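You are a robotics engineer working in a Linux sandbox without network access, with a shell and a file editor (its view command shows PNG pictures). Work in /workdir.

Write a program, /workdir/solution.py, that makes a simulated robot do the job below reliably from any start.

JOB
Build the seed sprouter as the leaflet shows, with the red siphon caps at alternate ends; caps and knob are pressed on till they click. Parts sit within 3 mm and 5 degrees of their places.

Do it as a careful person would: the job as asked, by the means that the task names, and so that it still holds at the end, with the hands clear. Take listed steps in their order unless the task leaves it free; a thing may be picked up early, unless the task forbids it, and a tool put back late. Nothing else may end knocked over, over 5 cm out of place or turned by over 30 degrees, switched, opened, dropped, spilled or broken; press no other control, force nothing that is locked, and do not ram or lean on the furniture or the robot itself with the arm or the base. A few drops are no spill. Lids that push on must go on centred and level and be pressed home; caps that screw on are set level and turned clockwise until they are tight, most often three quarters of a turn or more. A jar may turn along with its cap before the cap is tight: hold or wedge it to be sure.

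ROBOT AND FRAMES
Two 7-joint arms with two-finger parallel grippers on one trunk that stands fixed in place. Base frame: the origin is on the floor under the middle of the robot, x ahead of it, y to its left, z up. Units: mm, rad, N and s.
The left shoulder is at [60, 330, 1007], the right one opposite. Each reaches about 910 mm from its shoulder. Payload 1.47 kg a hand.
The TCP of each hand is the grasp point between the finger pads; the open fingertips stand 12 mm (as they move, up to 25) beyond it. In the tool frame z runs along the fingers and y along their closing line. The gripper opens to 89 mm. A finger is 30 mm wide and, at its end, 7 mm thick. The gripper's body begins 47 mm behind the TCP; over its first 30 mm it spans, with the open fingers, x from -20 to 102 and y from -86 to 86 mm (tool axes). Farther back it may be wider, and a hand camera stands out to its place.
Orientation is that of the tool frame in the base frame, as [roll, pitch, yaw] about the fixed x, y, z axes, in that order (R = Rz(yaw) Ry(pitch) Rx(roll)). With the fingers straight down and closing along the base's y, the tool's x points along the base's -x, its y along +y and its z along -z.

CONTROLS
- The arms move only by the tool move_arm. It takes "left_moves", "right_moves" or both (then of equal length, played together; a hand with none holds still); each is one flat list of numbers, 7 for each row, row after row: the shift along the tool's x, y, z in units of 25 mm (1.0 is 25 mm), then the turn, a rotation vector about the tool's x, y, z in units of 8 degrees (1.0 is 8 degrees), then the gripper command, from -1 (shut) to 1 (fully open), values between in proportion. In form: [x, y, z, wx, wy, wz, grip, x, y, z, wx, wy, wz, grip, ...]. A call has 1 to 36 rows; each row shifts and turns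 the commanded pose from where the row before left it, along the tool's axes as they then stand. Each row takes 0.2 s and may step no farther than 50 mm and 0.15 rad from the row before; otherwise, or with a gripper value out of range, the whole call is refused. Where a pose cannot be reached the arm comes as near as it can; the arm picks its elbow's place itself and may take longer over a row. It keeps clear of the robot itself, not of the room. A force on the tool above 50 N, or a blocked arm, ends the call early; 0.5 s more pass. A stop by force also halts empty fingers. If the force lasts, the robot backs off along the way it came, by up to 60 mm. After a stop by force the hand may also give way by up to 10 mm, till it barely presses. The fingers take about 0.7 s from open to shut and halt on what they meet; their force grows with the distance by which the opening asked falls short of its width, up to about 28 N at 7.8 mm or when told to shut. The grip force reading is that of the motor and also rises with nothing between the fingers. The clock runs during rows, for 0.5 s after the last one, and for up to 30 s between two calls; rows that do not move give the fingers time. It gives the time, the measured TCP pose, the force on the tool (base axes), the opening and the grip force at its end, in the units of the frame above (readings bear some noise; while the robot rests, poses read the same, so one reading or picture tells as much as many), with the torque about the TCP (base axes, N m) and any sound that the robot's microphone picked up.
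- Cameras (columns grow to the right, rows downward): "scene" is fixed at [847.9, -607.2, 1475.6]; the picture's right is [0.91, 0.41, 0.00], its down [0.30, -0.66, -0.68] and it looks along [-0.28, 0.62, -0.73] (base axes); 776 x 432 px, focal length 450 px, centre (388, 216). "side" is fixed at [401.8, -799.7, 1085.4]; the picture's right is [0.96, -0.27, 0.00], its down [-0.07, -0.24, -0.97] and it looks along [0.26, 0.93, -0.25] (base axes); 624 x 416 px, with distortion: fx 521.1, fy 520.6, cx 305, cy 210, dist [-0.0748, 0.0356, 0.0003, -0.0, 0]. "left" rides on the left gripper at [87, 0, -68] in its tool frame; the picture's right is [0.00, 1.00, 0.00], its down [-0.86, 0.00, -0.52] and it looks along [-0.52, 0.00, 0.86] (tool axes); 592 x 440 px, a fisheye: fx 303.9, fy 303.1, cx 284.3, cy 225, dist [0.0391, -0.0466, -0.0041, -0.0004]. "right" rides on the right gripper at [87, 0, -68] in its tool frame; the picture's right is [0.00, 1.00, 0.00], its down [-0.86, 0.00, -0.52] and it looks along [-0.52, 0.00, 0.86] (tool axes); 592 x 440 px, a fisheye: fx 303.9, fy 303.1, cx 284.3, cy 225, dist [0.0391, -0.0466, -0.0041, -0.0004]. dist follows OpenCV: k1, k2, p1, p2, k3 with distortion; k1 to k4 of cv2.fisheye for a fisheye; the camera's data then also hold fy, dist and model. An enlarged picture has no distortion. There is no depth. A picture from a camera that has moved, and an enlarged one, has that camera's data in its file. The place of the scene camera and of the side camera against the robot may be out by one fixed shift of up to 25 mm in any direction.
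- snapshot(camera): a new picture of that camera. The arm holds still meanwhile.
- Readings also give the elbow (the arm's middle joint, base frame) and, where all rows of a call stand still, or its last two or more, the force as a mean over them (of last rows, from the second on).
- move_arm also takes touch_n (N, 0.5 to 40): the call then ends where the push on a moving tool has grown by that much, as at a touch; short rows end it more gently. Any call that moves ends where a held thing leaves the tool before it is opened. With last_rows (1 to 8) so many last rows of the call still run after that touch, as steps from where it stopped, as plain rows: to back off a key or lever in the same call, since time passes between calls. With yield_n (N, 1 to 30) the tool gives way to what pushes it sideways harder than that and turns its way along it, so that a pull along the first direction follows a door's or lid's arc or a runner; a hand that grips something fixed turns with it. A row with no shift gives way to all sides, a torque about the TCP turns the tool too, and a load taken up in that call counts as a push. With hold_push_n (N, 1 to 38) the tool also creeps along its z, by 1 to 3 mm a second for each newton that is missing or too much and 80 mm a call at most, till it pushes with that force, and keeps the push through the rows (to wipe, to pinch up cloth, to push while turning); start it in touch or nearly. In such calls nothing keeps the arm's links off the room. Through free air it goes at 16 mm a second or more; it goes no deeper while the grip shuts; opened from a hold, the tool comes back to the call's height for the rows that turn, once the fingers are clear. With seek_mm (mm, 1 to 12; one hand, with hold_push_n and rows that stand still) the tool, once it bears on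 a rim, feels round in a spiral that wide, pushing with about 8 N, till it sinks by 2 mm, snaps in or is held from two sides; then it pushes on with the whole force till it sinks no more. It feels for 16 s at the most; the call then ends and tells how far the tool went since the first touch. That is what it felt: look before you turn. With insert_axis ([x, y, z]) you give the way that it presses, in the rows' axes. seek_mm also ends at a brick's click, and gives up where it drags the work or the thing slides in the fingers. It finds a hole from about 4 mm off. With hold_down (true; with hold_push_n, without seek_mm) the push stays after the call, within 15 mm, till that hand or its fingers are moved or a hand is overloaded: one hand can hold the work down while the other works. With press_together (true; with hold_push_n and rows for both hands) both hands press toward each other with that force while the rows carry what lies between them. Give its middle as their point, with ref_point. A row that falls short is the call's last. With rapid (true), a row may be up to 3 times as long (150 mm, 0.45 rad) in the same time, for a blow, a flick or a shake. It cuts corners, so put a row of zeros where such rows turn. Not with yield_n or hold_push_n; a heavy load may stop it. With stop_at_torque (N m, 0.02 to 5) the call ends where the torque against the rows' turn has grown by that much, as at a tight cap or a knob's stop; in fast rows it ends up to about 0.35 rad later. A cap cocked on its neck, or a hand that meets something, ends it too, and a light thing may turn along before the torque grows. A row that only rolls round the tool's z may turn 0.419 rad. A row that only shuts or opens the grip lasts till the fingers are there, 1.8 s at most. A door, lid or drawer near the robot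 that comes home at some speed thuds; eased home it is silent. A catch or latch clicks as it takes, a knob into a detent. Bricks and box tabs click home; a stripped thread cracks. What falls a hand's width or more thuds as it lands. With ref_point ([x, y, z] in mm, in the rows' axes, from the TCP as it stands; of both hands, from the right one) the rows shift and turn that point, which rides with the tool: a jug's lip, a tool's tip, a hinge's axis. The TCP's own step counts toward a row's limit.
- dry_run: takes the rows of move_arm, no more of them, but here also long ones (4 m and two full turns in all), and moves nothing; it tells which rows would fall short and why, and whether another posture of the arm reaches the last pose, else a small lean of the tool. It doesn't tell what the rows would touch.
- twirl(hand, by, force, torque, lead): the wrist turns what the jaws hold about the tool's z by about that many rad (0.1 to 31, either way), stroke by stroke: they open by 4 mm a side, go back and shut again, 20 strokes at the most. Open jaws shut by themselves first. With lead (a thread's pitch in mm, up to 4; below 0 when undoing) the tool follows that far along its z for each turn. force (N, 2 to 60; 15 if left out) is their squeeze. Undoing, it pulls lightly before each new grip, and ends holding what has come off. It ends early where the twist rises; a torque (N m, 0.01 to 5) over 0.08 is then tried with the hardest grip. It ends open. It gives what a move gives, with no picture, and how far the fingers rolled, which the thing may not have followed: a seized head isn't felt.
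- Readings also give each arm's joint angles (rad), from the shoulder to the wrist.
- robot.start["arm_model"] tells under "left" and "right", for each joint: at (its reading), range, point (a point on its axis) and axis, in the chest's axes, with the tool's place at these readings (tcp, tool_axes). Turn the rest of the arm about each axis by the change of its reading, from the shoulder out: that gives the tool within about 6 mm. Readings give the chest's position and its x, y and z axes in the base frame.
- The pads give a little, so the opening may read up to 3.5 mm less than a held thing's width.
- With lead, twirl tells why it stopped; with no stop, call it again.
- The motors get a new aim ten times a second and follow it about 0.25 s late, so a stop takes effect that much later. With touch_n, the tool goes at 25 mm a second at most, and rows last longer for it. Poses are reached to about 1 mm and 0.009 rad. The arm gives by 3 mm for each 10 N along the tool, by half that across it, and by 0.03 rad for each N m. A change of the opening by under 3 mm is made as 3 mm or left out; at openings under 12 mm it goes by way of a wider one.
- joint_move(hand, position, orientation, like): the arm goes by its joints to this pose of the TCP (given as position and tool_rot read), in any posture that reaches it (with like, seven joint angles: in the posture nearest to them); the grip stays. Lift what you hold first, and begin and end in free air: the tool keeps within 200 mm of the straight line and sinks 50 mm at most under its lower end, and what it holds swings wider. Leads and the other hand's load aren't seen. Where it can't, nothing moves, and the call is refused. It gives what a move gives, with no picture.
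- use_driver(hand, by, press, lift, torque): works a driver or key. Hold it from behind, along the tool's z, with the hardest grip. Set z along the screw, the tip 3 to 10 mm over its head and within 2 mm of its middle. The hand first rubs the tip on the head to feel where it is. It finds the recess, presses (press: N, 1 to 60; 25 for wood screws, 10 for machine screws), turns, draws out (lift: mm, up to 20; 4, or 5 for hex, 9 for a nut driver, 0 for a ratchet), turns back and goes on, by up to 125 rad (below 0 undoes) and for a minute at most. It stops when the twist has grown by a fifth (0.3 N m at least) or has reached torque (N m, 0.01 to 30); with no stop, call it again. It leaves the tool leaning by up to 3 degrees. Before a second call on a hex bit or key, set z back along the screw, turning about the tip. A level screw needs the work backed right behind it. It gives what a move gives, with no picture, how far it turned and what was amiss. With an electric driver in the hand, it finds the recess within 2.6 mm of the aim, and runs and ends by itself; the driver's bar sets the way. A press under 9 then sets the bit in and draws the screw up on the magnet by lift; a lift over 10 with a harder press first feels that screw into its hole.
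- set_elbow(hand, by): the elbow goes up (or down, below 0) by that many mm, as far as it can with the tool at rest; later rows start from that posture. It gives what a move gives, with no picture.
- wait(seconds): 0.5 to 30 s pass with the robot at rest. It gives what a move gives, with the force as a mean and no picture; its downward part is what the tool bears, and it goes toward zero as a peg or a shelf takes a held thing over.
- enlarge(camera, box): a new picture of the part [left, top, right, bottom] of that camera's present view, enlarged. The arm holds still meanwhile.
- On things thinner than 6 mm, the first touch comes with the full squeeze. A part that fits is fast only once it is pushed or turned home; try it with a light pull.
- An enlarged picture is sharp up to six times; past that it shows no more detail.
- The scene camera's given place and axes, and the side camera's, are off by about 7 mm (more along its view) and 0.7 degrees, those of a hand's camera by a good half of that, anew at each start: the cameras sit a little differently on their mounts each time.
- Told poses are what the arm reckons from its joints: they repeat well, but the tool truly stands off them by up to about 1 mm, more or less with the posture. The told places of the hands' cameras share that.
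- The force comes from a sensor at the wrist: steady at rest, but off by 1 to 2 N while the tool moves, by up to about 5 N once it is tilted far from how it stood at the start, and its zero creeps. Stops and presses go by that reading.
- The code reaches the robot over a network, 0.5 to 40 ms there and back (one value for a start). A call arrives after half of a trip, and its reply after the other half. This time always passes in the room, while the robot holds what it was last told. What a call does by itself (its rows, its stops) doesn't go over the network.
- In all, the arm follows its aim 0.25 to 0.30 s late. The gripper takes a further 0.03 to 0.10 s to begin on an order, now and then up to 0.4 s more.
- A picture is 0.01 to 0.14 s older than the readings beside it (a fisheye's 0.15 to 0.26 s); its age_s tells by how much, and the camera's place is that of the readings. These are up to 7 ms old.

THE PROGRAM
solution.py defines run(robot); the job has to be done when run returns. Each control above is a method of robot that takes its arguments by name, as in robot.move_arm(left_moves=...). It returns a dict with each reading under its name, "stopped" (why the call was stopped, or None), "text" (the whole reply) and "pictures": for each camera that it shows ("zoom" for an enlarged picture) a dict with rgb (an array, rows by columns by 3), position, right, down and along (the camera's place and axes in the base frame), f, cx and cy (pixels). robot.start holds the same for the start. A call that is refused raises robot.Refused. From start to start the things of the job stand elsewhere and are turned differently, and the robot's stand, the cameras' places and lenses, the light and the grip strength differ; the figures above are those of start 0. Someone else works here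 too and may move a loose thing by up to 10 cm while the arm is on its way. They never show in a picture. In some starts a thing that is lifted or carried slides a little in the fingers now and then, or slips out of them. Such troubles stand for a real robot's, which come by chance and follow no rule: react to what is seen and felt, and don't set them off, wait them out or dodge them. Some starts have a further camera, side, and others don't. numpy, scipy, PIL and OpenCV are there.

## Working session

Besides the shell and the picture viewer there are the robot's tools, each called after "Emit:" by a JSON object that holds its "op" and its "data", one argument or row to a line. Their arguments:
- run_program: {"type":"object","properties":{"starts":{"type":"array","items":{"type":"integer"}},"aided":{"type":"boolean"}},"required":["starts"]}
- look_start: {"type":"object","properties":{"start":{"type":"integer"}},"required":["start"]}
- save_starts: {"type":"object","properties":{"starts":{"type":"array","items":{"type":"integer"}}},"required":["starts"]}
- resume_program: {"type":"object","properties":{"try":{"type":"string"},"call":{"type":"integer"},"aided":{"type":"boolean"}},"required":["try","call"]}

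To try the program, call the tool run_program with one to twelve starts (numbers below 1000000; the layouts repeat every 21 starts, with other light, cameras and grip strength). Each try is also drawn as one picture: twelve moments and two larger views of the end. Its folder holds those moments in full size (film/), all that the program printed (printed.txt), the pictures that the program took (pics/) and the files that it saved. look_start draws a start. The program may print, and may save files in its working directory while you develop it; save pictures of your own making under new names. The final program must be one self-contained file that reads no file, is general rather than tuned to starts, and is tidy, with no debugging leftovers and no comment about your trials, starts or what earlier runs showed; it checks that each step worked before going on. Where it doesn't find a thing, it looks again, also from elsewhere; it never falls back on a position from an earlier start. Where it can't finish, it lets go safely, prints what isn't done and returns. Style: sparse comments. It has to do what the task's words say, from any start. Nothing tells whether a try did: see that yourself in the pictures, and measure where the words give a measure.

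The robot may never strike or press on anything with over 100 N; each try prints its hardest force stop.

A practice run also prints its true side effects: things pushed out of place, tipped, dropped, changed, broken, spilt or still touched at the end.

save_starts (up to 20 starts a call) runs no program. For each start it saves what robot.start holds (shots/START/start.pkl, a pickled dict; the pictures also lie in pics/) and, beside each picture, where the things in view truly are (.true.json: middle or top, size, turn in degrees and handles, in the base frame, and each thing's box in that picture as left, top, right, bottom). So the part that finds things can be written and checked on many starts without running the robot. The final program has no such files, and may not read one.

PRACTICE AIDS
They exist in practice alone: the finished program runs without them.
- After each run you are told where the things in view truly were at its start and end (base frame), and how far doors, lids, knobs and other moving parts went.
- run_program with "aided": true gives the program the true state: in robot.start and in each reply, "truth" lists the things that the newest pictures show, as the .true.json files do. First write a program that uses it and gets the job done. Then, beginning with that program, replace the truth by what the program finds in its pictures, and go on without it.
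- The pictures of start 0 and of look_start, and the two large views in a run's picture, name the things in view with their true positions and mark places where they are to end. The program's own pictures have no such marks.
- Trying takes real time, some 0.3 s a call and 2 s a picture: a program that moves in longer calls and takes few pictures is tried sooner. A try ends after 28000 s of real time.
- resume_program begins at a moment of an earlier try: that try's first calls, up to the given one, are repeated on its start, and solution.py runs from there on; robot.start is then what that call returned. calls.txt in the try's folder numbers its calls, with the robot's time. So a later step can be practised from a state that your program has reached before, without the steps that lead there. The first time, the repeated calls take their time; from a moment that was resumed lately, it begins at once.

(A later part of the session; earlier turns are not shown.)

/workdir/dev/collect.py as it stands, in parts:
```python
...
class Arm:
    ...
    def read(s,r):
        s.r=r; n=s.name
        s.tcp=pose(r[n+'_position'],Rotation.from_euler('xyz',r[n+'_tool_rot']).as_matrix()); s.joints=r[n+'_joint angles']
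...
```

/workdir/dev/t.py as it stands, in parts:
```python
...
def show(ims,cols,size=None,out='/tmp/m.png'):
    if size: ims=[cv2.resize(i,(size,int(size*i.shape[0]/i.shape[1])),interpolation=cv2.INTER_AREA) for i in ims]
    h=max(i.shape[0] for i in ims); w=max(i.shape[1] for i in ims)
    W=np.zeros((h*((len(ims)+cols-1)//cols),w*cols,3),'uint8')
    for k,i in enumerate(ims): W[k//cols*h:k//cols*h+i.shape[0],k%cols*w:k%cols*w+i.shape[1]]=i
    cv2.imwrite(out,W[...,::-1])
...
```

```bash
cd /workdir; cat dev/c_vision.py dev/d_survey.py
```

```text
# Pictures and the fitting of shapes to their edges.

def ramp(x, low, high):
    return np.clip((x - low) / (high - low), 0, 1)


def likeness(rgb, colour):
    """How well colours match a named one, from 0 to 1."""
    r, g, b = np.moveaxis(np.log(np.maximum(rgb, 0) + 8.0), -1, 0)
    if colour == "green":
        return ramp(np.minimum(g - r, g - b), 0.06, 0.2)
    if colour == "blue":
        return ramp(np.minimum(b - r - 0.15, b - g), 0.05, 0.2)
    if colour == "red":
        return ramp(r - np.maximum(g, b), 0.55, 0.85)
    if colour == "wood":
        return ramp(r - b, 0.25, 0.4) * ramp(r - g, 0.0, 0.08) * ramp(r - g, 0.6, 0.45) * ramp(g - b, 0.05, 0.15)
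    if colour == "black":
        return ramp(np.maximum(np.maximum(r, g), b), 4.2, 3.9)
    spread = np.maximum(np.maximum(r, g), b) - np.minimum(np.minimum(r, g), b)
    return ramp(spread, 0.36, 0.2) * ramp(g, 3.7, 4.1)


def camera_pose(picture):
    axes = np.array([picture["right"], picture["down"], picture["along"]], float).T
    return pose(picture["position"], Rotation.from_matrix(axes).as_matrix())


class View:
    """A picture with the pose of its camera (in the base frame, or in the tool's for a held thing)."""

    def __init__(self, picture, camera, hand=(), balance=1.0):
        self.picture, self.camera, self.hand = picture, camera, hand
        self.rgb = (picture["rgb"] * balance).astype(np.float32)
        self.eye = camera[:3, 3]
        self.blurs = {}

    def project(self, P):
        c = self.picture
        x, y, z = np.moveaxis((np.asarray(P, float) - self.eye) @ self.camera[:3, :3], -1, 0)
        if c.get("model") == "fisheye":
            r = np.hypot(x, y) + 1e-9
            t = np.minimum(np.arctan2(r, z), 1.3)
            scale = t * np.polyval([*c["dist"][::-1], 1], t * t) / r
        else:
            scale = 1 / np.maximum(z, 1e-3)
        return np.stack([c["cx"] - 0.5 + c["f"] * x * scale, c["cy"] - 0.5 + c.get("fy", c["f"]) * y * scale], -1)

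    def shows(self, uv, border=2):
        h, w = self.rgb.shape[:2]
        return (uv > border).all(-1) & (uv < (w - 1 - border, h - 1 - border)).all(-1)

    def sample(self, uv, blur=0.0):
        blur = round(2 * blur) / 2
        if blur not in self.blurs:
            self.blurs[blur] = cv2.GaussianBlur(self.rgb, (0, 0), blur) if blur else self.rgb
        uv = np.clip(uv, -9, 9999).astype(np.float32)
        return cv2.remap(self.blurs[blur], uv[..., 0], uv[..., 1], cv2.INTER_LINEAR, borderMode=cv2.BORDER_REPLICATE)

    def hidden(self, P, boxes):
        """Whether one of the boxes (pose, half sizes) stands between the camera and each point."""
        out = np.zeros(P.shape[:-1], bool)
        for T, half in boxes:
            eye = apply(inv(T), self.eye)
            ray = apply(inv(T), P) - eye
            ray = np.where(np.abs(ray) < 1e-9, 1e-9, ray)
            a, b = (-half - eye) / ray, (half - eye) / ray
            enter, leave = np.minimum(a, b).max(-1), np.maximum(a, b).min(-1)
            out |= (enter < leave) & (enter < 1) & (leave > 0)
        return out


def edge_clues(view, shape, T, reach, boxes):
    """Seeks steps in colour within reach (mm) of each visible edge.

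    Gives how each edge moves with the pose, the steps' offsets (both in mm across the line of
    sight), the steps' weights, the size of a pixel, and which edges were used.
    """
    local = (shape.start + shape.end) / 2
    sight = unit(apply(inv(T), view.eye) - local)
    facing1, facing2 = (shape.n1 * sight).sum(1) > 0, (shape.n2 * sight).sum(1) > 0
    contour = facing1 != facing2
    P = apply(T, local)
    a, b = view.project(apply(T, shape.start)), view.project(apply(T, shape.end))
    used = (contour | (facing1 & shape.sharp)) & view.shows(a) & view.shows(b) & (np.linalg.norm(b - a, axis=1) > 0.7)
    used &= ~view.hidden(P, [*boxes, *view.hand])
    if reach > 7:
        used &= contour & ~shape.inner
    index = np.flatnonzero(used)
    if not len(index):
        return np.zeros((0, 6)), np.zeros((0, 4)), np.zeros((0, 4)), np.zeros(0), index
    local, P, a, b = local[index], P[index], a[index], b[index]
    outer = (contour & ~shape.inner)[index]
    across = unit(b - a)[:, ::-1] * (1, -1)
    centre = view.project(P)
    grad = np.stack([((view.project(P + 0.1 * e) - centre) * across).sum(1) * 10 for e in T[:3, :3].T], 1)
    n1, n2 = shape.n1[index], shape.n2[index]
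    outward = np.where(contour[index, None], n1 + n2, (n1 - n2) * np.where(n1[:, 2:] < n2[:, 2:], 1, -1))
    sign = np.where((grad * outward).sum(1) < 0, -1, 1)[:, None]
    pixel = 1 / np.linalg.norm(grad, axis=1)
    across, grad = across * sign, grad * sign * pixel[:, None]
    step = max(reach / np.median(pixel), 4.0) / 20
    blur = max(0.5, 0.7 * step)
    margin = int(np.ceil(2.0 * max(step, 1.0) / step))
    offsets = np.arange(-20 - margin, 21 + margin) * step
    spots = a[:, None] + (b - a)[:, None] * np.linspace(0.1, 0.9, 7)[:, None]
    uv = spots[:, :, None] + across[:, None, None] * offsets[:, None]
    profile = view.sample(uv.reshape(-1, len(offsets), 2), blur).reshape(len(index), 7, -1, 3).mean(1)
    half = max(1, int(round(0.8 / step)))
    mid = np.arange(margin, margin + 41)
    slope = profile[:, mid + half] - profile[:, mid - half]
    change = np.linalg.norm(slope, axis=2)
    contrast = change / (np.linalg.norm(profile[:, mid], axis=2) + 40)
    match = likeness(profile, shape.colour)
    inside, outside = match[:, mid - margin], match[:, mid + margin]
    if shape.glossy:
        deeper = view.sample(centre[:, None] + across[:, None] * (offsets[mid] - 1.3 / pixel[:, None])[..., None], blur)
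        inside = np.maximum(inside, likeness(deeper, shape.colour))
    lit_from_above = np.where(slope.sum(2) < 0, 1.0, 0.4)
    gate = np.where(outer[:, None], inside * (1 - outside * (0.85 if reach > 7 else 0.6)),
                    np.minimum(inside, outside) * lit_from_above)
    low, top, high = change[:, :-2], change[:, 1:-1], change[:, 2:]
    peak = (top > low) & (top >= high)
    shift = np.where(peak, 0.5 * (low - high) / np.minimum(low - 2 * top + high, -1e-6), 0)
    weight = peak * (gate * contrast ** 2 / (contrast ** 2 + 0.06 ** 2))[:, 1:-1]
    where = (offsets[mid[1:-1]] + shift * step) * pixel[:, None]
    best = np.argsort(-weight, axis=1)[:, :4]
    where, weight = np.take_along_axis(where, best, 1), np.take_along_axis(weight, best, 1)
    return np.c_[grad, np.cross(local, grad)], where, weight, pixel, index


def spread(shift, height, tilt, turn):
    """Confidence in a pose from its uncertainties in mm and degrees, as an inverse covariance."""
    return np.diag(1 / np.r_[shift, shift, height, np.radians([tilt, tilt, turn])] ** 2)


class Fit:
    """The pose at which a shape's edges best match those in the views, starting from a guess."""

    def __init__(self, views, shape, guess, trust, reaches, boxes=(), start=None, tries=60):
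        random = np.random.default_rng(0)
        self.pose = guess if start is None else start
        for stage, reach in enumerate(reaches, 1):
            clues = [edge_clues(view, shape, self.pose, reach, boxes) for view in views]
            J, where, weight, pixel, self.edges = map(np.concatenate, zip(*clues))
            before = offset(guess, self.pose)
            room = np.linalg.inv(J.T @ J / max(len(J), 1) * (4 / reach) ** 2 + trust)
            d = random.standard_normal((1 if stage == len(reaches) else tries, 6)) @ np.linalg.cholesky(room).T
            d *= np.linspace(0, 1.2, len(d))[:, None]
            for share in (0.25, 0.18, 0.13, 0.1, 0.08, 0.08):
                sigma = np.maximum(share * reach, 0.6 * pixel)
                miss = where - (d @ J.T)[..., None]
                odds = weight * np.exp(-0.5 * (miss / sigma[:, None]) ** 2)
                total = odds.sum(2)
                miss = (odds * miss).sum(2) / (total + 1e-9)
                support = total / (total + 0.15)
                w = support / (1.5 * sigma) ** 2
                info = J.T @ (J * w[..., None])
                pull = (w * miss) @ J - (before + d) @ trust
                d = d + np.linalg.solve(info + trust, pull[..., None])[..., 0]
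            merit = np.log1p(odds.max(2) / 0.15).sum(1) - ((before + d) @ trust * (before + d)).sum(1)
            best = np.argmax(merit)
            self.pose = self.pose @ nudge(d[best])
        self.count = len(self.edges)
        self.info, self.miss, self.support, self.merit = info[best], miss[best], support[best], merit[best]
        self.score = self.support.sum() / max(self.count, 1)


# Finding the parts in pictures taken from above.

CELL = 2.0
GRID = np.dstack(np.meshgrid(np.arange(430, 961, CELL), np.arange(-640, 900, CELL), indexing="ij"))


def plan_views(views, z, boxes, stride=1):
    """The pictures laid out on the plane at height z, and how far each can be trusted there."""
    grid = GRID[::stride, ::stride]
    P = np.dstack([grid, np.full(grid.shape[:2], z)])
    for view in views:
        uv = view.project(P)
        sight = unit(P - view.eye)
        seen = view.shows(uv) & (sight @ view.camera[:3, 2] > 0.58) & ~view.hidden(P, [*boxes, *view.hand])
        yield view.sample(uv), seen * np.clip(-sight[..., 2], 0, 1) ** 4


def colour_map(views, colour, z, boxes=(), stride=1):
    total = weight = 0
    for rgb, trust in plan_views(views, z, boxes, stride):
        total, weight = total + likeness(rgb, colour) * trust, weight + trust
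    return (total / (weight + 1e-3)).astype(np.float32)


def footprint(T, half, margin=0.0):
    return (np.abs((GRID - T[:2, 3]) @ rot(UP * yaw_of(T))[:2, :2]) < np.add(half[:2], margin)).all(-1)


def match_rectangle(image, half, border, yaws, cell=CELL, penalty=0.6):
    """For each cell, how well a filled rectangle with an empty border fits there, and at which turn."""
    n = int((np.hypot(*half) + border) / cell) + 2
    xy = np.dstack(np.mgrid[-n:n + 1, -n:n + 1]) * cell
    scores = []
    for yaw in yaws:
        outside = (np.abs(xy @ rot(UP * yaw)[:2, :2]) - half).max(-1)
        inner, ring = outside < 0, (outside > border / 3) & (outside < border)
        kernel = inner / inner.sum() - penalty * ring / ring.sum()
        scores.append(cv2.filter2D(image, -1, kernel.astype(np.float32), borderType=cv2.BORDER_CONSTANT))
    return np.max(scores, 0), np.asarray(yaws)[np.argmax(scores, 0)]


def rectangles(image, half, border, z, count, least, **options):
    image = image.copy()
    found = []
    for _ in range(count):
        score, yaw = match_rectangle(image, half, border, np.radians(np.arange(0, 180, 5)), **options)
        for T in found:
            score[footprint(T, half, min(half) + 4)] = 0
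        cell = np.unravel_index(np.argmax(score), score.shape)
        if score[cell] < least:
            break
        found.append(flat(*GRID[cell], z, yaw[cell]))
        image[footprint(found[-1], half, 4)] = 0
    return found


def find_board(views):
    """The pose of the board's underside, with x across it and away from the robot."""
    best = (-1, None)
    for z in np.arange(690, 830, 10):
        wood = colour_map(views, "wood", z, stride=3)
        score, yaw = match_rectangle(wood, BOARD.half[:2], 24, np.radians(np.arange(-8, 9, 2)), 3 * CELL, 1.0)
        cell = np.unravel_index(np.argmax(score), score.shape)
        if score[cell] > best[0]:
            best = score[cell], flat(*GRID[::3, ::3][cell], z - BOARD.height, yaw[cell])
    fit = Fit(views, BOARD, best[1], spread(15, 15, 0.05, 2), (20, 12, 8, 8))
    if fit.score < 0.25:
        raise Trouble("the board is not in sight")
    return flat(*fit.pose[:3, 3], yaw_of(fit.pose))


def fit_container(views, shape, guess, boxes=()):
    """Fits a basin, tray, tank or lid that may be leaning off the board's edge."""
    trust = spread(15, 8, 10, 12)
    starts = [guess @ pose(shape.middle) @ pose(R=rot(np.radians(lean))) @ pose(-shape.middle)
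              for lean in ((0, 0, 0), (12, 0, 0), (-12, 0, 0), (0, 12, 0), (0, -12, 0))]
    fits = [Fit(views, shape, guess, trust, (14, 9, 6, 4, 3), boxes, start, 20) for start in starts]
    return max(fits, key=lambda fit: fit.merit)


def blobs(views, shape, z, boxes, free):
    """Places where something of a small part's colour and size shows, the best first."""
    found = []
    size = np.pi * shape.half[0] ** 2 / CELL ** 2
    for rgb, trust in plan_views(views, z, boxes):
        mask = (likeness(rgb, shape.colour) > 0.5) & (trust > 0.15)
        count, _, stats, centres = cv2.connectedComponentsWithStats(mask.astype(np.uint8))
        for (*_, area), (column, row) in zip(stats[1:], centres[1:]):
            cell = int(round(row)), int(round(column))
            if 0.15 * size < area < 3.5 * size and free[cell]:
                found.append((min(area / size, 1) * trust[cell], GRID[cell]))
    places = []
    for _, xy in sorted(found, key=lambda item: -item[0]):
        if all(np.linalg.norm(xy - other) > 1.7 * shape.half[0] for other in places):
            places.append(xy)
    return [flat(*xy, z - shape.height / 2) for xy in places]


def find_parts(views, board, wanted, stack):
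    """Rough poses of loose parts, as {shape: [pose, ...]} with the likeliest first."""
    z = board[2, 3] + BOARD.height
    boxes = [stack] if stack else []
    behind = footprint(board @ pose((BOARD.half[0] + 115, 0, 0)), (100, 200))
    free = ~behind & ~footprint(*stack, 6) if stack else ~behind
    on_board = footprint(board, BOARD.half, -3)
    found = {shape: [] for shape in (BASIN, TRAY, TANK, LID, DIVIDER, CAP, KNOB)}

    def keep(shape, fits, least):
        for fit in sorted(fits, key=lambda fit: -fit.score):
            apart = all(np.linalg.norm(fit.pose[:2, 3] - T[:2, 3]) > 12 for T in found[shape])
            if fit.score > least and apart and len(found[shape]) < wanted[shape] + 3 * (shape.half[0] < 20):
                found[shape].append(fit.pose)

    for shape in (TRAY, TANK):
        image = colour_map(views, shape.colour, z + 22, boxes) * free
        guesses = rectangles(image, shape.half[:2], 16, z, wanted[shape], 0.4)
        keep(shape, [fit_container(views, shape, T, boxes) for T in guesses], 0.2)
    guesses = rectangles(colour_map(views, "white", z + 12, boxes) * free * on_board, LID.half[:2], 16, z, 3, 0.3)
    pairs = [(fit_container(views, BASIN, T, boxes), fit_container(views, LID, T, boxes)) for T in guesses]
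    keep(BASIN, [basin for basin, lid in pairs if basin.score > lid.score], 0.3)
    keep(LID, [lid for basin, lid in pairs if basin.score <= lid.score], 0.3)
    for shape in (BASIN, TRAY, TANK, LID):
        for T in found[shape]:
            free &= ~footprint(T, shape.half, 5)
            boxes.append(shape.box(T))
    if wanted[DIVIDER]:
        image = colour_map(views, "white", z + DIVIDER.height, boxes) * free * on_board
        guesses = rectangles(image, (2.5, 44), 14, z, wanted[DIVIDER] + 1, 0.15, penalty=0.8)
        keep(DIVIDER, [Fit(views, DIVIDER, T, spread(6, 2, 2, 5), (6, 4, 3), boxes) for T in guesses], 0.25)
    for shape in (CAP, KNOB):
        guesses = blobs(views, shape, z + 4, boxes, free) if wanted[shape] else []
        keep(shape, [Fit(views, shape, T, spread(8, 10, 1, 1), (10, 8, 4, 3), boxes) for T in guesses], 0.1)
    return found
```

```bash
cd /workdir; cat dev/t.py dev/collect.py; cat /tmp/y.py; ls runs; cat dev/mont.py
```

```text
import pickle,glob,sys,os
for f in sorted(glob.glob('/workdir/dev/[a-h]_*.py')): exec(compile(open(f).read(),f,'exec'))
np.set_printoptions(precision=2,suppress=True,linewidth=170)
def draw(view,shape,T,fit=None,scale=1,img=None,gamma=0.7):
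    im=(255*(view.rgb/255).clip(0,1)**gamma).astype('uint8') if img is None else img
    if scale!=1 and img is None: im=cv2.resize(im,None,fx=scale,fy=scale,interpolation=cv2.INTER_CUBIC)
    idx=edge_clues(view,shape,T,2,())[4]
    for i in idx:
        a,b=[(view.project(apply(T,p))+.5)*scale-.5 for p in (shape.start[i]*.75+shape.end[i]*.25,shape.start[i]*.25+shape.end[i]*.75)]
        cv2.line(im,tuple(np.int32(a*16)),tuple(np.int32(b*16)),(255,0,255),1,cv2.LINE_AA,4)
    return im
def show(ims,cols,size=None,out='/tmp/m.png'):
    if size: ims=[cv2.resize(i,(size,int(size*i.shape[0]/i.shape[1])),interpolation=cv2.INTER_AREA) for i in ims]
    h=max(i.shape[0] for i in ims); w=max(i.shape[1] for i in ims)
    W=np.zeros((h*((len(ims)+cols-1)//cols),w*cols,3),'uint8')
    for k,i in enumerate(ims): W[k//cols*h:k//cols*h+i.shape[0],k%cols*w:k%cols*w+i.shape[1]]=i
    cv2.imwrite(out,W[...,::-1])
def things(L):
    T={(t['name'],tuple(t['centre'])):t for l in L for t in l[4]}
    return [t for k,t in sorted(T.items())]
def tpose(t): return flat(*t['centre'][:2],t['centre'][2]-t['size'][2]/2,np.radians(t['yaw']))
D=[1,1,1,57.3,57.3,57.3]
def rect(v,T,x0,x1,y0,y1,z,k=14,g=5):
    xs,ys=np.meshgrid(np.arange(x0,x1,1/k),np.arange(y1,y0,-1/k))
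    im=v.sample(v.project(apply(T,np.dstack([xs,ys,xs*0+z]))))
    im=(255*(im/np.percentile(im,99.9)).clip(0,1)**.8).astype('uint8')
    for x in range(int(x0),int(x1)):
        if x%g==0: im[::4,int((x-x0)*k)]=(255,0,255)
    for y in range(int(y0)+1,int(y1)):
        if y%g==0: im[int((y1-y)*k),::4]=(255,0,255)
    return im
def fcal(L,h):
    l=[l for l in L if l[0]=='fingers' and l[1]==h][0]
    C=inv(l[2])@camera_pose(l[3]); v=View(l[3],C)
    f=Fit([v],FINGERS,np.eye(4),spread(8,8,.4,.4),(12,8,5,3,1.5,1))
    return inv(C)@inv(f.pose)@C
import time, pickle
SH={'left':np.array([60,330,1007.]),'right':np.array([60,-330,1007.])}
class Arm:
    def __init__(s,robot,name):
        s.robot,s.name=robot,name; s.side=1 if name=='left' else -1; s.grip=1.
        s.read(robot.start); s.aim=s.tcp.copy()
    def read(s,r):
        s.r=r; n=s.name
        s.tcp=pose(r[n+'_position'],Rotation.from_euler('xyz',r[n+'_tool_rot']).as_matrix()); s.joints=r[n+'_joint angles']
    def az(s,T): return np.arctan2(T[1,3]-SH[s.name][1],T[0,3]-60)
    def head(s,T): return np.arctan2(-T[0,1],T[1,1])
    def go(s,T,step=45,**kw):
        A=s.aim
        t0=s.side*(s.head(A)-s.az(A)); ref=s.joints[6]+np.pi-.2; t0=ref+wrap(t0-ref)
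        t1=(s.side*(s.head(T)-s.az(T))+.2)%TURN-.2
        dy=s.side*(t1-t0)+s.az(T)-s.az(A)
        w=rotvec((rot(UP*dy)@A[:3,:3]).T@T[:3,:3])
        n=int(max(1,np.ceil(np.linalg.norm(T[:3,3]-A[:3,3])/step),np.ceil((abs(dy)+np.linalg.norm(w))/.14)))
        P=[pose(A[:3,3]+(T[:3,3]-A[:3,3])*t,rot(UP*dy*t)@A[:3,:3]@rot(w*t)) for t in np.linspace(0,1,n+1)]+[T,T]
        rows=[list(offset(a,b)/np.r_[[25]*3,[np.radians(8)]*3])+[s.grip] for a,b in zip(P,P[1:])]
        for i in range(0,len(rows),36):
            s.read(s.robot.move_arm(**{s.name+'_moves':[float(x) for r in rows[i:i+36] for x in r]},**kw))
        s.aim=T.copy()
        e=offset(T,s.tcp)
        print(s.name,np.round(T[:3,3]),'tw %.0f j7 %.0f'%(np.degrees(t1),np.degrees(s.joints[6]+np.pi)),np.round(e[:3],1),np.round(e[3:],3),s.r['stopped'],s.joints,s.r[s.name+'_elbow'])
        if s.r['stopped'] or np.linalg.norm(e[:3])>3: s.aim=s.tcp.copy()
def proj(c,P):
    P=np.atleast_2d(P)-np.array(c['position'])
    x,y,z=P@np.array(c['right']),P@np.array(c['down']),P@np.array(c['along'])
    r=np.hypot(x,y)+1e-9; t=np.arctan2(r,z); k=c['dist']
    d=t*(1+k[0]*t**2+k[1]*t**4+k[2]*t**6+k[3]*t**8)/r
    return np.c_[c['cx']+c['f']*x*d,c['cy']+c['fy']*y*d]
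CAM=np.array([87,0,-68.]); ALONG=np.array([-.517,0,.856])
def run(robot):
    t0=time.time()
    L,R=Arm(robot,'left'),Arm(robot,'right')
    log=[]
    def snap(a,tag):
        r=robot.snapshot(camera=a.name); log.append((tag,a.name,a.tcp,r['pictures'][a.name],r.get('truth')))
    def zoom(a,tag,P,half):
        c=dict(robot.start['pictures'][a.name]); c.update(position=apply(a.tcp,CAM),right=a.tcp[:3,1],along=a.tcp[:3,:3]@ALONG,down=a.tcp[:3,:3]@[-.856,0,-.517])
        u,v=proj(c,P)[0]; w=half/np.linalg.norm(np.array(P)-c['position'])*304
        r=robot.enlarge(camera=a.name,box=[max(0,int(u-w)),max(0,int(v-w)),min(592,int(u+w)),min(440,int(v+w))]); log.append((tag,a.name,a.tcp,r['pictures']['zoom'],r.get('truth')))
    def cam_at(p,Rm): return pose(np.array(p)-Rm@CAM,Rm)
    def look(a,tag,P,half,dist,yaw,lean):
        Rm=hand_down(yaw,lean); d=Rm@unit(ALONG+0.12*np.array([.856,0,.517]))
        a.go(cam_at(np.array(P)-d*dist,Rm)); zoom(a,tag,P,half)
    park=lambda a: pose((380,330*a.side,1060),hand_down(180,10))
    L.go(park(L)); R.go(park(R))
    for a,ys in ((R,[(560,-330),(660,-180),(560,-20)]),(L,[(560,130),(680,270),(560,420),(680,560)])):
        for x,y in ys:
            a.go(cam_at((x,y,1130),hand_down(180,31))); snap(a,'survey')
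        zoom(a,'fingers',apply(a.tcp,(0,0,0)),62)
        a.go(park(a))
    T={(t['name'],tuple(t['centre'])):t for l in log for t in l[4]}
    get=lambda n:[t for k,t in sorted(T.items()) if k[0]==n]
    print('t',time.time()-t0)
    tr=get('seed tray')
    for yaw,lean,d in ((180,25,270),(180,-5,250),(100,5,250),(40,15,280),(270,10,250)):
        look(L,'cal_tray',np.array(tr[0]['centre'])+[0,0,10],95,d,yaw,lean)
    for t in tr[1:]+get('water tank')+get('drip basin'):
        P=np.array(t['centre']); look(L,t['name'],P,105,300,180+np.degrees(np.arctan2(P[1]-330,P[0]-60)),40)
    L.go(park(L))
    for t in get('sprouter lid')+get('divider')[1:2]:
        P=np.array(t['centre']); look(R,t['name'],P,95,270,180+np.degrees(np.arctan2(P[1]+330,P[0]-60)),45)
        look(R,t['name'],P,95,270,np.degrees(np.arctan2(P[1]+330,P[0]-60))-25,-5)
    for t in get('siphon cap')[:1]+get('lid knob'):
        P=np.array(t['centre'])
        look(R,t['name'],P,28,190,180,10); look(R,t['name'],P,28,190,-90,0)
    R.go(park(R))
    print('t',time.time()-t0)
    pickle.dump(log,open('log.pkl','wb'))
exec(open('/workdir/dev/t.py').read())
import time
NM={'drip basin':BASIN,'seed tray':TRAY,'water tank':TANK,'sprouter lid':LID,'divider':DIVIDER,'siphon cap':CAP,'lid knob':KNOB}
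for s in (0,4,14):
    L=pickle.load(open(f'/workdir/runs/006_start{s}/log.pkl','rb'))
    X={h:fcal(L,h) for h in ('left','right')}
    V=[View(l[3],camera_pose(l[3])@X[l[1]],hand_boxes(l[2],88.8)) for l in L if l[0]=='survey']
    t0=time.time(); B=find_board([V[1],V[4]]); print(s,'board',B[:3,3],np.degrees(yaw_of(B)),time.time()-t0)
    F=find_parts(V,B,{BASIN:1,TRAY:3,TANK:1,LID:1,DIVIDER:3,CAP:3,KNOB:1},None); print(time.time()-t0)
    for sh,Ts in F.items():
        o=[]
        for T in Ts:
            c=apply(T,sh.middle); t=min([t for t in things(L) if NM.get(t['name']) is sh],key=lambda t:np.linalg.norm(c-t['centre']))
            o.append('%s y%.0f t%.0f/%d'%(np.round(c-t['centre']).astype(int),np.degrees(wrap(yaw_of(T)-np.radians(t['yaw']),np.pi)),tilt_of(T),t['tilt']))
        print('  ',sh.name,'; '.join(o))
002_start1
003_start1
004_start1
005_start1
006_start0
006_start14
006_start4
import sys,glob
from PIL import Image
def mont(files,cols=3,out='/tmp/m.png',size=None):
    ims=[Image.open(f).convert('RGB') for f in files]
    if size: ims=[i.resize((size,int(size*i.size[1]/i.size[0])),Image.LANCZOS) for i in ims]
    w=max(i.size[0] for i in ims); h=max(i.size[1] for i in ims)
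    W=Image.new('RGB',(w*cols,h*((len(ims)+cols-1)//cols)))
    for k,i in enumerate(ims): W.paste(i,((k%cols)*w,(k//cols)*h))
    W.save(out)
if __name__=='__main__':
    mont(sys.argv[3:],int(sys.argv[1]),size=int(sys.argv[2]) or None)
```

View /workdir/start0/pics/000_scene.png

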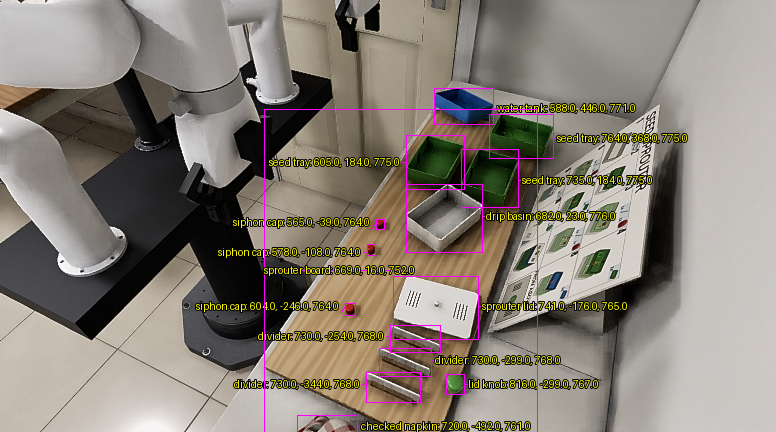

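```bash
cd /workdir; python3 - <<'E'
import json,glob,pickle
import numpy as np
for n in range(20):
    T={}
    for f in glob.glob(f'shots/{n}/pics/*.true.json'):
        d=json.load(open(f))
        d=d if isinstance(d,list) else d.get('things',d)
        for t in d: T[(t['name'],tuple(t['centre']))]=t
    s=''
    for k,t in sorted(T.items()):
        s+=' %s(%d,%d,%d y%d%s)'%({'drip basin':'B','seed tray':'T','water tank':'W','sprouter lid':'L','divider':'D','siphon cap':'c','lid knob':'K'}.get(t['name'],t['name']),*t['centre'],t['yaw'],' t%d'%t['tilt'] if t.get('tilt',0)>1 else '')
    print(n,s)
d=pickle.load(open('shots/0/start.pkl','rb'))
print(d.keys()); print(d['text']); print(d['arm_model'])
E
```

```text
Traceback (most recent call last):
  File "<stdin>", line 11, in <module>
KeyError: 'yaw'
```

```bash
cd /workdir; python3 - <<'E'
import json,glob,pickle
import numpy as np
A={'drip basin':'B','seed tray':'T','water tank':'W','sprouter lid':'L','divider':'D','siphon cap':'c','lid knob':'K','sprouter board':'BOARD'}
for n in range(20):
    T={}
    for f in glob.glob(f'shots/{n}/pics/*.true.json'):
        d=json.load(open(f))
        d=d if isinstance(d,list) else d.get('things',d)
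        for t in d: T[(t['name'],tuple(t['centre']))]=t
    s=''
    for k,t in sorted(T.items()):
        if t['name'] in A:
            s+=' %s(%d,%d,%d y%d%s)'%(A[t['name']],*t['centre'],t.get('yaw',0),' t%d'%t['tilt'] if t.get('tilt',0)>1 else '')
    print(n,s)
print(set(k[0] for k in T))
d=pickle.load(open('shots/0/start.pkl','rb'))
print(d.keys()); print(d['arm_model'])
E
```

```text
0  D(730,-344,768 y-90) D(730,-299,768 y-90) D(730,-254,768 y-90) B(682,23,776 y69) K(816,-299,767 y5) T(605,184,775 y-90) T(735,184,775 y-90) T(764,368,775 y178) c(565,-39,764 y-29) c(578,-108,764 y-135) c(604,-246,764 y90) BOARD(669,16,752 y-90) L(741,-176,765 y-173) W(588,446,771 y-29 t11)
1  D(734,-290,768 y-90) D(734,-245,768 y-90) D(734,-200,768 y-90) B(729,70,776 y-90) K(635,-255,767 y87) T(582,208,775 y-172) T(740,238,775 y-90) T(778,415,775 y-79) c(557,-204,764 y-93) c(576,-72,764 y83) c(579,-128,764 y98) BOARD(674,70,752 y-90) L(717,-83,765 y-165) W(583,379,775 y-169)
2  D(734,-240,768 y-90) D(734,-195,768 y-90) D(734,-150,768 y-90) B(695,117,776 y-27) K(760,-287,767 y-174) T(610,288,775 y-90) T(740,288,775 y-90) T(835,488,773 y-136 t11) c(550,-79,764 y-37) c(636,-105,764 y11) c(646,-57,764 y14) L(734,-48,765 y-90) W(562,460,775 y99)
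3  D(732,-227,768 y-90) D(732,-182,768 y-90) D(732,-137,768 y-90) B(728,133,776 y-90) K(556,-165,767 y-175) T(570,292,775 y94) T(739,301,775 y-90) T(740,463,775 y-90) c(527,-44,764 y-123) c(548,0,764 y-150) c(645,-127,764 y18) BOARD(673,133,752 y-90) L(736,-24,765 y100) W(605,531,775 y64)
4  D(734,-190,768 y-90) D(734,-145,768 y-90) D(734,-100,768 y-90) B(729,170,776 y-90) K(651,-156,767 y31) T(571,281,775 y-97) T(756,416,775 y180) T(776,588,773 y12 t15) c(530,94,764 y103) c(552,-56,764 y149) c(559,-11,764 y-67) BOARD(674,170,752 y-90) L(700,6,765 y76) W(601,584,774 y-61 t12)
5  D(734,-290,768 y-90) D(734,-245,768 y-90) D(734,-200,768 y-90) B(729,70,776 y-90) K(642,-172,767 y-106) T(610,238,775 y-90) T(740,238,775 y-90) T(745,470,775 y78) c(529,-73,764 y-130) c(542,-201,764 y-154) c(551,-31,764 y-126) BOARD(674,70,752 y-90) L(751,-96,765 y56) W(610,400,775 y-90)
6  D(734,-140,768 y-90) D(734,-95,768 y-90) D(734,-50,768 y-90) B(729,220,776 y-90) K(656,-71,767 y-91) T(571,330,775 y91) T(740,388,775 y-90) T(781,590,775 y127) c(576,93,764 y-127) c(603,8,764 y-22) c(647,70,764 y32) BOARD(674,220,752 y-90) L(734,52,765 y-90) W(603,637,773 y-1 t21)
7  D(732,-147,768 y-90) D(732,-102,768 y-90) D(732,-57,768 y-90) B(727,213,776 y-90) K(616,-183,767 y-67) T(588,297,775 y84) T(738,381,775 y-90) T(788,524,775 y6) c(546,144,764 y80) c(567,4,764 y178) c(641,102,764 y100) BOARD(672,213,752 y-90) L(732,45,765 y-90) W(606,636,773 y37 t11)
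8  D(734,-284,768 y-90) D(734,-239,768 y-90) D(734,-194,768 y-90) B(728,76,776 y-90) K(565,-251,767 y-58) T(608,243,775 y-90) T(738,244,775 y-90) T(805,435,775 y135) c(535,-40,764 y67) c(634,-203,764 y64) c(634,-106,764 y-115) BOARD(673,75,752 y-90) L(733,-92,765 y-90) W(589,428,775 y66)
9  D(734,-240,768 y-90) D(734,-195,768 y-90) D(734,-150,768 y-90) B(729,120,776 y-90) K(642,-161,767 y-74) T(586,274,775 y160) T(740,288,775 y-90) T(835,478,772 y76 t14) c(561,-79,764 y-53) c(587,-14,764 y-168) c(632,-110,764 y-21) BOARD(674,120,752 y-90) L(734,-48,765 y-90) W(666,515,775 y-111)
10  D(734,-340,768 y-90) D(734,-295,768 y-90) D(734,-250,768 y-90) B(695,29,776 y-179) K(657,-386,767 y130) T(610,188,775 y-90) T(740,188,775 y-90) T(780,367,775 y138) c(583,-14,764 y-160) c(609,-227,764 y44) c(620,-133,764 y164) BOARD(674,20,752 y-90) L(734,-148,765 y-90) W(592,356,775 y127)
11  D(734,-140,768 y-90) D(734,-95,768 y-90) D(734,-50,768 y-90) B(649,225,776 y1) K(568,-55,767 y34) T(577,361,775 y92) T(740,388,775 y-90) T(808,562,775 y-105) c(555,175,764 y-99) c(569,12,764 y150) c(636,28,764 y90) BOARD(674,220,752 y-90) L(734,52,765 y-90) W(596,574,775 y151)
12  D(729,-336,768 y-91) D(729,-291,768 y-91) D(730,-246,768 y-91) B(727,24,776 y-91) K(627,-350,767 y16) T(610,193,775 y-91) T(740,192,775 y-91) T(777,438,774 y-108 t13) c(544,-183,764 y-59) c(581,-31,764 y53) c(653,-147,764 y165) L(731,-144,765 y-91) W(619,399,775 y73)
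13  D(734,-190,768 y-90) D(734,-145,768 y-90) D(734,-100,768 y-90) B(699,180,776 y-96) K(598,-102,767 y-166) T(610,338,775 y-90) T(740,338,775 y-90) T(761,516,775 y-59) c(555,-125,764 y-144) c(565,28,764 y92) c(645,-24,764 y1) L(739,36,765 y-174) W(592,539,775 y-162)
14  D(734,-190,768 y-90) D(734,-145,768 y-90) D(734,-100,768 y-90) B(593,179,776 y147) K(741,-288,751 y155 t180) T(610,338,775 y-90) T(740,338,775 y-90) T(761,593,773 y124 t11) c(546,15,764 y-180) c(570,-29,764 y147) c(611,-112,764 y-74) BOARD(674,170,752 y-90) L(734,2,765 y-90) W(588,514,775 y78)
15  D(734,-140,768 y-90) D(734,-95,768 y-90) D(734,-50,768 y-90) B(729,220,776 y-90) K(563,-174,767 y-28) T(577,211,775 y6) T(740,388,775 y-90) T(782,540,775 y175) c(560,-38,764 y93) c(570,96,764 y-173) c(583,23,764 y79) L(734,52,765 y-90) W(594,648,772 y-64 t10)
16  D(735,-102,768 y-90) D(735,-57,768 y-90) D(736,-147,768 y-90) B(675,181,776 y179) K(666,-193,767 y-11) T(610,381,775 y-90) T(740,381,775 y-90) T(795,590,775 y60) c(550,119,764 y-154) c(559,40,764 y-60) c(637,-60,764 y33) BOARD(675,213,752 y-90) L(735,45,765 y-90) W(599,637,772 y-170 t15)
17  D(732,-245,768 y-90) D(732,-200,768 y-90) D(732,-155,768 y-90) B(651,130,776 y-7) K(818,-286,767 y38) T(606,283,775 y-90) T(736,283,775 y-90) T(745,544,772 y104 t11) c(532,19,764 y-27) c(624,-138,764 y137) c(627,-22,764 y115) BOARD(670,115,752 y-90) L(760,-41,765 y-92) W(589,502,775 y110)
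18  D(731,-203,768 y-90) D(731,-158,768 y-90) D(731,-113,768 y-90) B(726,157,776 y-90) K(565,-187,767 y149) T(585,280,775 y21) T(737,325,775 y-90) T(784,481,775 y-165) c(588,-31,764 y59) c(603,3,764 y159) c(615,-127,764 y-160) BOARD(671,157,752 y-90) L(731,-11,765 y-90) W(587,517,775 y-121)
19  D(732,-190,768 y-90) D(732,-145,768 y-90) D(732,-100,768 y-90) B(726,170,776 y-90) K(707,-224,767 y-164) T(577,260,775 y78) T(736,338,775 y-90) T(769,573,775 y101) c(564,-66,764 y160) c(588,62,764 y-68) c(662,-28,764 y-141) BOARD(671,170,752 y-90) L(756,3,765 y83) W(583,495,775 y94)
{'drip basin', 'checked napkin', 'seed tray', 'divider', 'sprouter board', 'sprouter lid', 'water tank', 'lid knob', 'siphon cap'}
dict_keys(['stopped', 'text', 't', 'left_position', 'left_tool_rot', 'left_contact_force', 'left_moment', 'left_finger_gap', 'left_grasp_force', 'left_joint angles', 'left_elbow', 'right_position', 'right_tool_rot', 'right_contact_force', 'right_moment', 'right_finger_gap', 'right_grasp_force', 'right_joint angles', 'right_elbow', 'chest position', 'chest axes', 'pictures', 'arm_model'])
{'left': {'at': [0.6901, -0.26564, -0.24836, 2.05408, -0.06353, 1.34705, -2.67611], 'range': [[-3.05433, 3.05433], [-2.02458, 2.05949], [-3.05433, 3.05433], [-0.05236, 3.15905], [-3.05433, 3.05433], [-1.65806, 3.10669], [-3.05433, 3.05433]], 'point': [[60.0, 330.0, 0.0], [60.0, 330.0, 0.0], [0.7, 379.0, 282.7], [46.8, 357.7, 296.1], [362.9, 204.8, 295.1], [362.9, 204.8, 295.1], [430.6, 170.6, 198.0]], 'axis': [[0.0, 0.0, -1.0], [0.6366, 0.7712, 0.0], [0.2025, -0.1672, -0.9649], [0.4342, 0.8985, -0.0645], [-0.8714, 0.4371, 0.223], [0.4478, 0.8941, -0.0026], [0.0021, 0.0018, 1.0]], 'slides': [False, False, False, False, False, False, False], 'tcp': [430.3, 170.3, 48.2], 'tool_axes': [[-1.0, -0.0011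, 0.0021], [-0.0011, 1.0, -0.0018], [-0.0021, -0.0018, -1.0]]}, 'right': {'at': [1.5132, -0.63076, -1.09223, 2.07136, -0.55798, 1.42052, -2.53422], 'range': [[-3.05433, 3.05433], [-2.02458, 2.05949], [-3.05433, 3.05433], [-0.05236, 3.15905], [-3.05433, 3.05433], [-1.65806, 3.10669], [-3.05433, 3.05433]], 'point': [[60.0, -330.0, 0.0], [60.0, -330.0, 0.0], [50.0, -502.5, 236.6], [97.7, -485.7, 250.9], [407.5, -320.9, 264.8], [407.5, -320.9, 264.8], [469.9, -277.5, 167.8]], 'axis': [[0.0, 0.0, 1.0], [-0.9983, 0.0576, 0.0], [-0.034, -0.5888, 0.8076], [-0.4184, 0.7422, 0.5235], [0.8126, 0.5634, -0.1493], [-0.5698, 0.8218, -0.0001], [0.0004, 0.0002, -1.0]], 'slides': [False, False, False, False, False, False, False], 'tcp': [470.0, -277.5, 18.0], 'tool_axes': [[-1.0, 0.0011, -0.0004], [0.0011, 1.0, 0.0002], [0.0004, 0.0002, -1.0]]}}
```

```bash
cd /workdir; df -h . /tmp | cat; ls -la runs/006_start0 runs/006_start0/pics | head -40; head -c 1500 runs/006_start0/calls.txt; cat > /tmp/z.py <<'E'
exec(open('/workdir/dev/t.py').read())
ims=[]
for s in (0,4,14):
    L=pickle.load(open(f'/workdir/runs/006_start{s}/log.pkl','rb'))
    ims+=[l[3]['rgb'] for l in L if l[0]=='cal_tray'][:3]+[l[3]['rgb'] for l in L if l[0]=='water tank']
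show(ims,4,380)
E
python3 /tmp/z.py
```

```text
Filesystem      Size  Used Avail Use% Mounted on
/dev/vda        252G  1.6G   80G   2% /
/dev/vda        252G  1.6G   80G   2% /
runs/006_start0:
total 26460
drwxr-xr-x 4 agent agent     4096 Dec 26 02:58 .
drwxr-xr-x 9 agent agent     4096 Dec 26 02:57 ..
-rw-r--r-- 1 agent agent     1036 Jan  1  1970 calls.txt
drwxr-xr-x 2 agent agent     4096 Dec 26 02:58 film
-rw-r--r-- 1 agent agent  1530349 Jan  1  1970 film.png
-rw-r--r-- 1 agent agent 25520894 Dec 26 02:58 log.pkl
drwxr-xr-x 2 agent agent     4096 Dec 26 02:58 pics
-rw-r--r-- 1 agent agent     4766 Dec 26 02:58 printed.txt
-rw-r--r-- 1 agent agent     5948 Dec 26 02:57 solution.py

runs/006_start0/pics:
total 13052
drwxr-xr-x 2 agent agent   4096 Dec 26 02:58 .
drwxr-xr-x 4 agent agent   4096 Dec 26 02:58 ..
-rw-r--r-- 1 agent agent    273 Jan  1  1970 000_left.json
-rw-r--r-- 1 agent agent 350770 Jan  1  1970 000_left.png
-rw-r--r-- 1 agent agent    273 Jan  1  1970 000_right.json
-rw-r--r-- 1 agent agent 415557 Jan  1  1970 000_right.png
-rw-r--r-- 1 agent agent    195 Jan  1  1970 000_scene.json
-rw-r--r-- 1 agent agent 473094 Jan  1  1970 000_scene.png
-rw-r--r-- 1 agent agent    271 Jan  1  1970 000_side.json
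-rw-r--r-- 1 agent agent 344835 Jan  1  1970 000_side.png
-rw-r--r-- 1 agent agent    270 Jan  1  1970 006_right.json
-rw-r--r-- 1 agent agent 412737 Jan  1  1970 006_right.png
-rw-r--r-- 1 agent agent    268 Jan  1  1970 008_right.json
-rw-r--r-- 1 agent agent 422479 Jan  1  1970 008_right.png
-rw-r--r-- 1 agent agent    269 Jan  1  1970 011_right.json
-rw-r--r-- 1 agent agent 418498 Jan  1  1970 011_right.png
-rw-r--r-- 1 agent agent    190 Jan  1  1970 012_zoom.json
-rw-r--r-- 1 agent agent 530343 Jan  1  1970 012_zoom.png
-rw-r--r-- 1 agent agent    266 Jan  1  1970 015_left.json
-rw-r--r-- 1 agent agent 351495 Jan  1  1970 015_left.png
-rw-r--r-- 1 agent agent    269 Jan  1  1970 018_left.json
-rw-r--r-- 1 agent agent 351622 Jan  1  1970 018_left.png
-rw-r--r-- 1 agent agent    267 Jan  1  1970 020_left.json
-rw-r--r-- 1 agent agent 345909 Jan  1  1970 020_left.png
-rw-r--r-- 1 agent agent    269 Jan  1  1970 022_left.json
-rw-r--r-- 1 agent agent 336407 Jan  1  1970 022_left.png
1 5.8 s move_arm
2 11.5 s move_arm
3 13.3 s move_arm
4 13.3 s snapshot
5 15.4 s move_arm
6 15.5 s snapshot
7 17.4 s move_arm
8 17.5 s snapshot
9 17.5 s enlarge
10 20.1 s move_arm
11 22.2 s move_arm
12 22.2 s snapshot
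13 24.2 s move_arm
14 24.2 s snapshot
15 26.2 s move_arm
16 26.2 s snapshot
17 28.2 s move_arm
18 28.2 s snapshot
19 28.3 s enlarge
20 30.9 s move_arm
21 33.0 s move_arm
22 33.0 s enlarge
23 34.8 s move_arm
24 34.8 s enlarge
25 38.2 s move_arm
26 38.2 s enlarge
27 41.0 s move_arm
28 41.0 s enlarge
29 48.0 s move_arm
30 48.0 s enlarge
31 52.4 s move_arm
32 52.4 s enlarge
33 54.2 s move_arm
34 54.2 s enlarge
35 56.2 s move_arm
36 56.2 s enlarge
37 59.0 s move_arm
38 59.1 s enlarge
39 62.0 s move_arm
40 65.0 s move_arm
41 65.1 s enlarge
42 71.2 s move_arm
43 71.3 s enlarge
44 77.6 s move_arm
45 77.7 s enlarge
46 83.8 s move_arm
47 83.9 s enlarge
48 89.2 s move_arm
49 89.3 s enlarge
50 92.8 s move_arm
51 92.9 s enlarge
52 96.4 s move_arm
53 96.5 s enlarge
54 98.2 s move_arm
55 98.3 s enlarge
56 101.8 s move_arm
```

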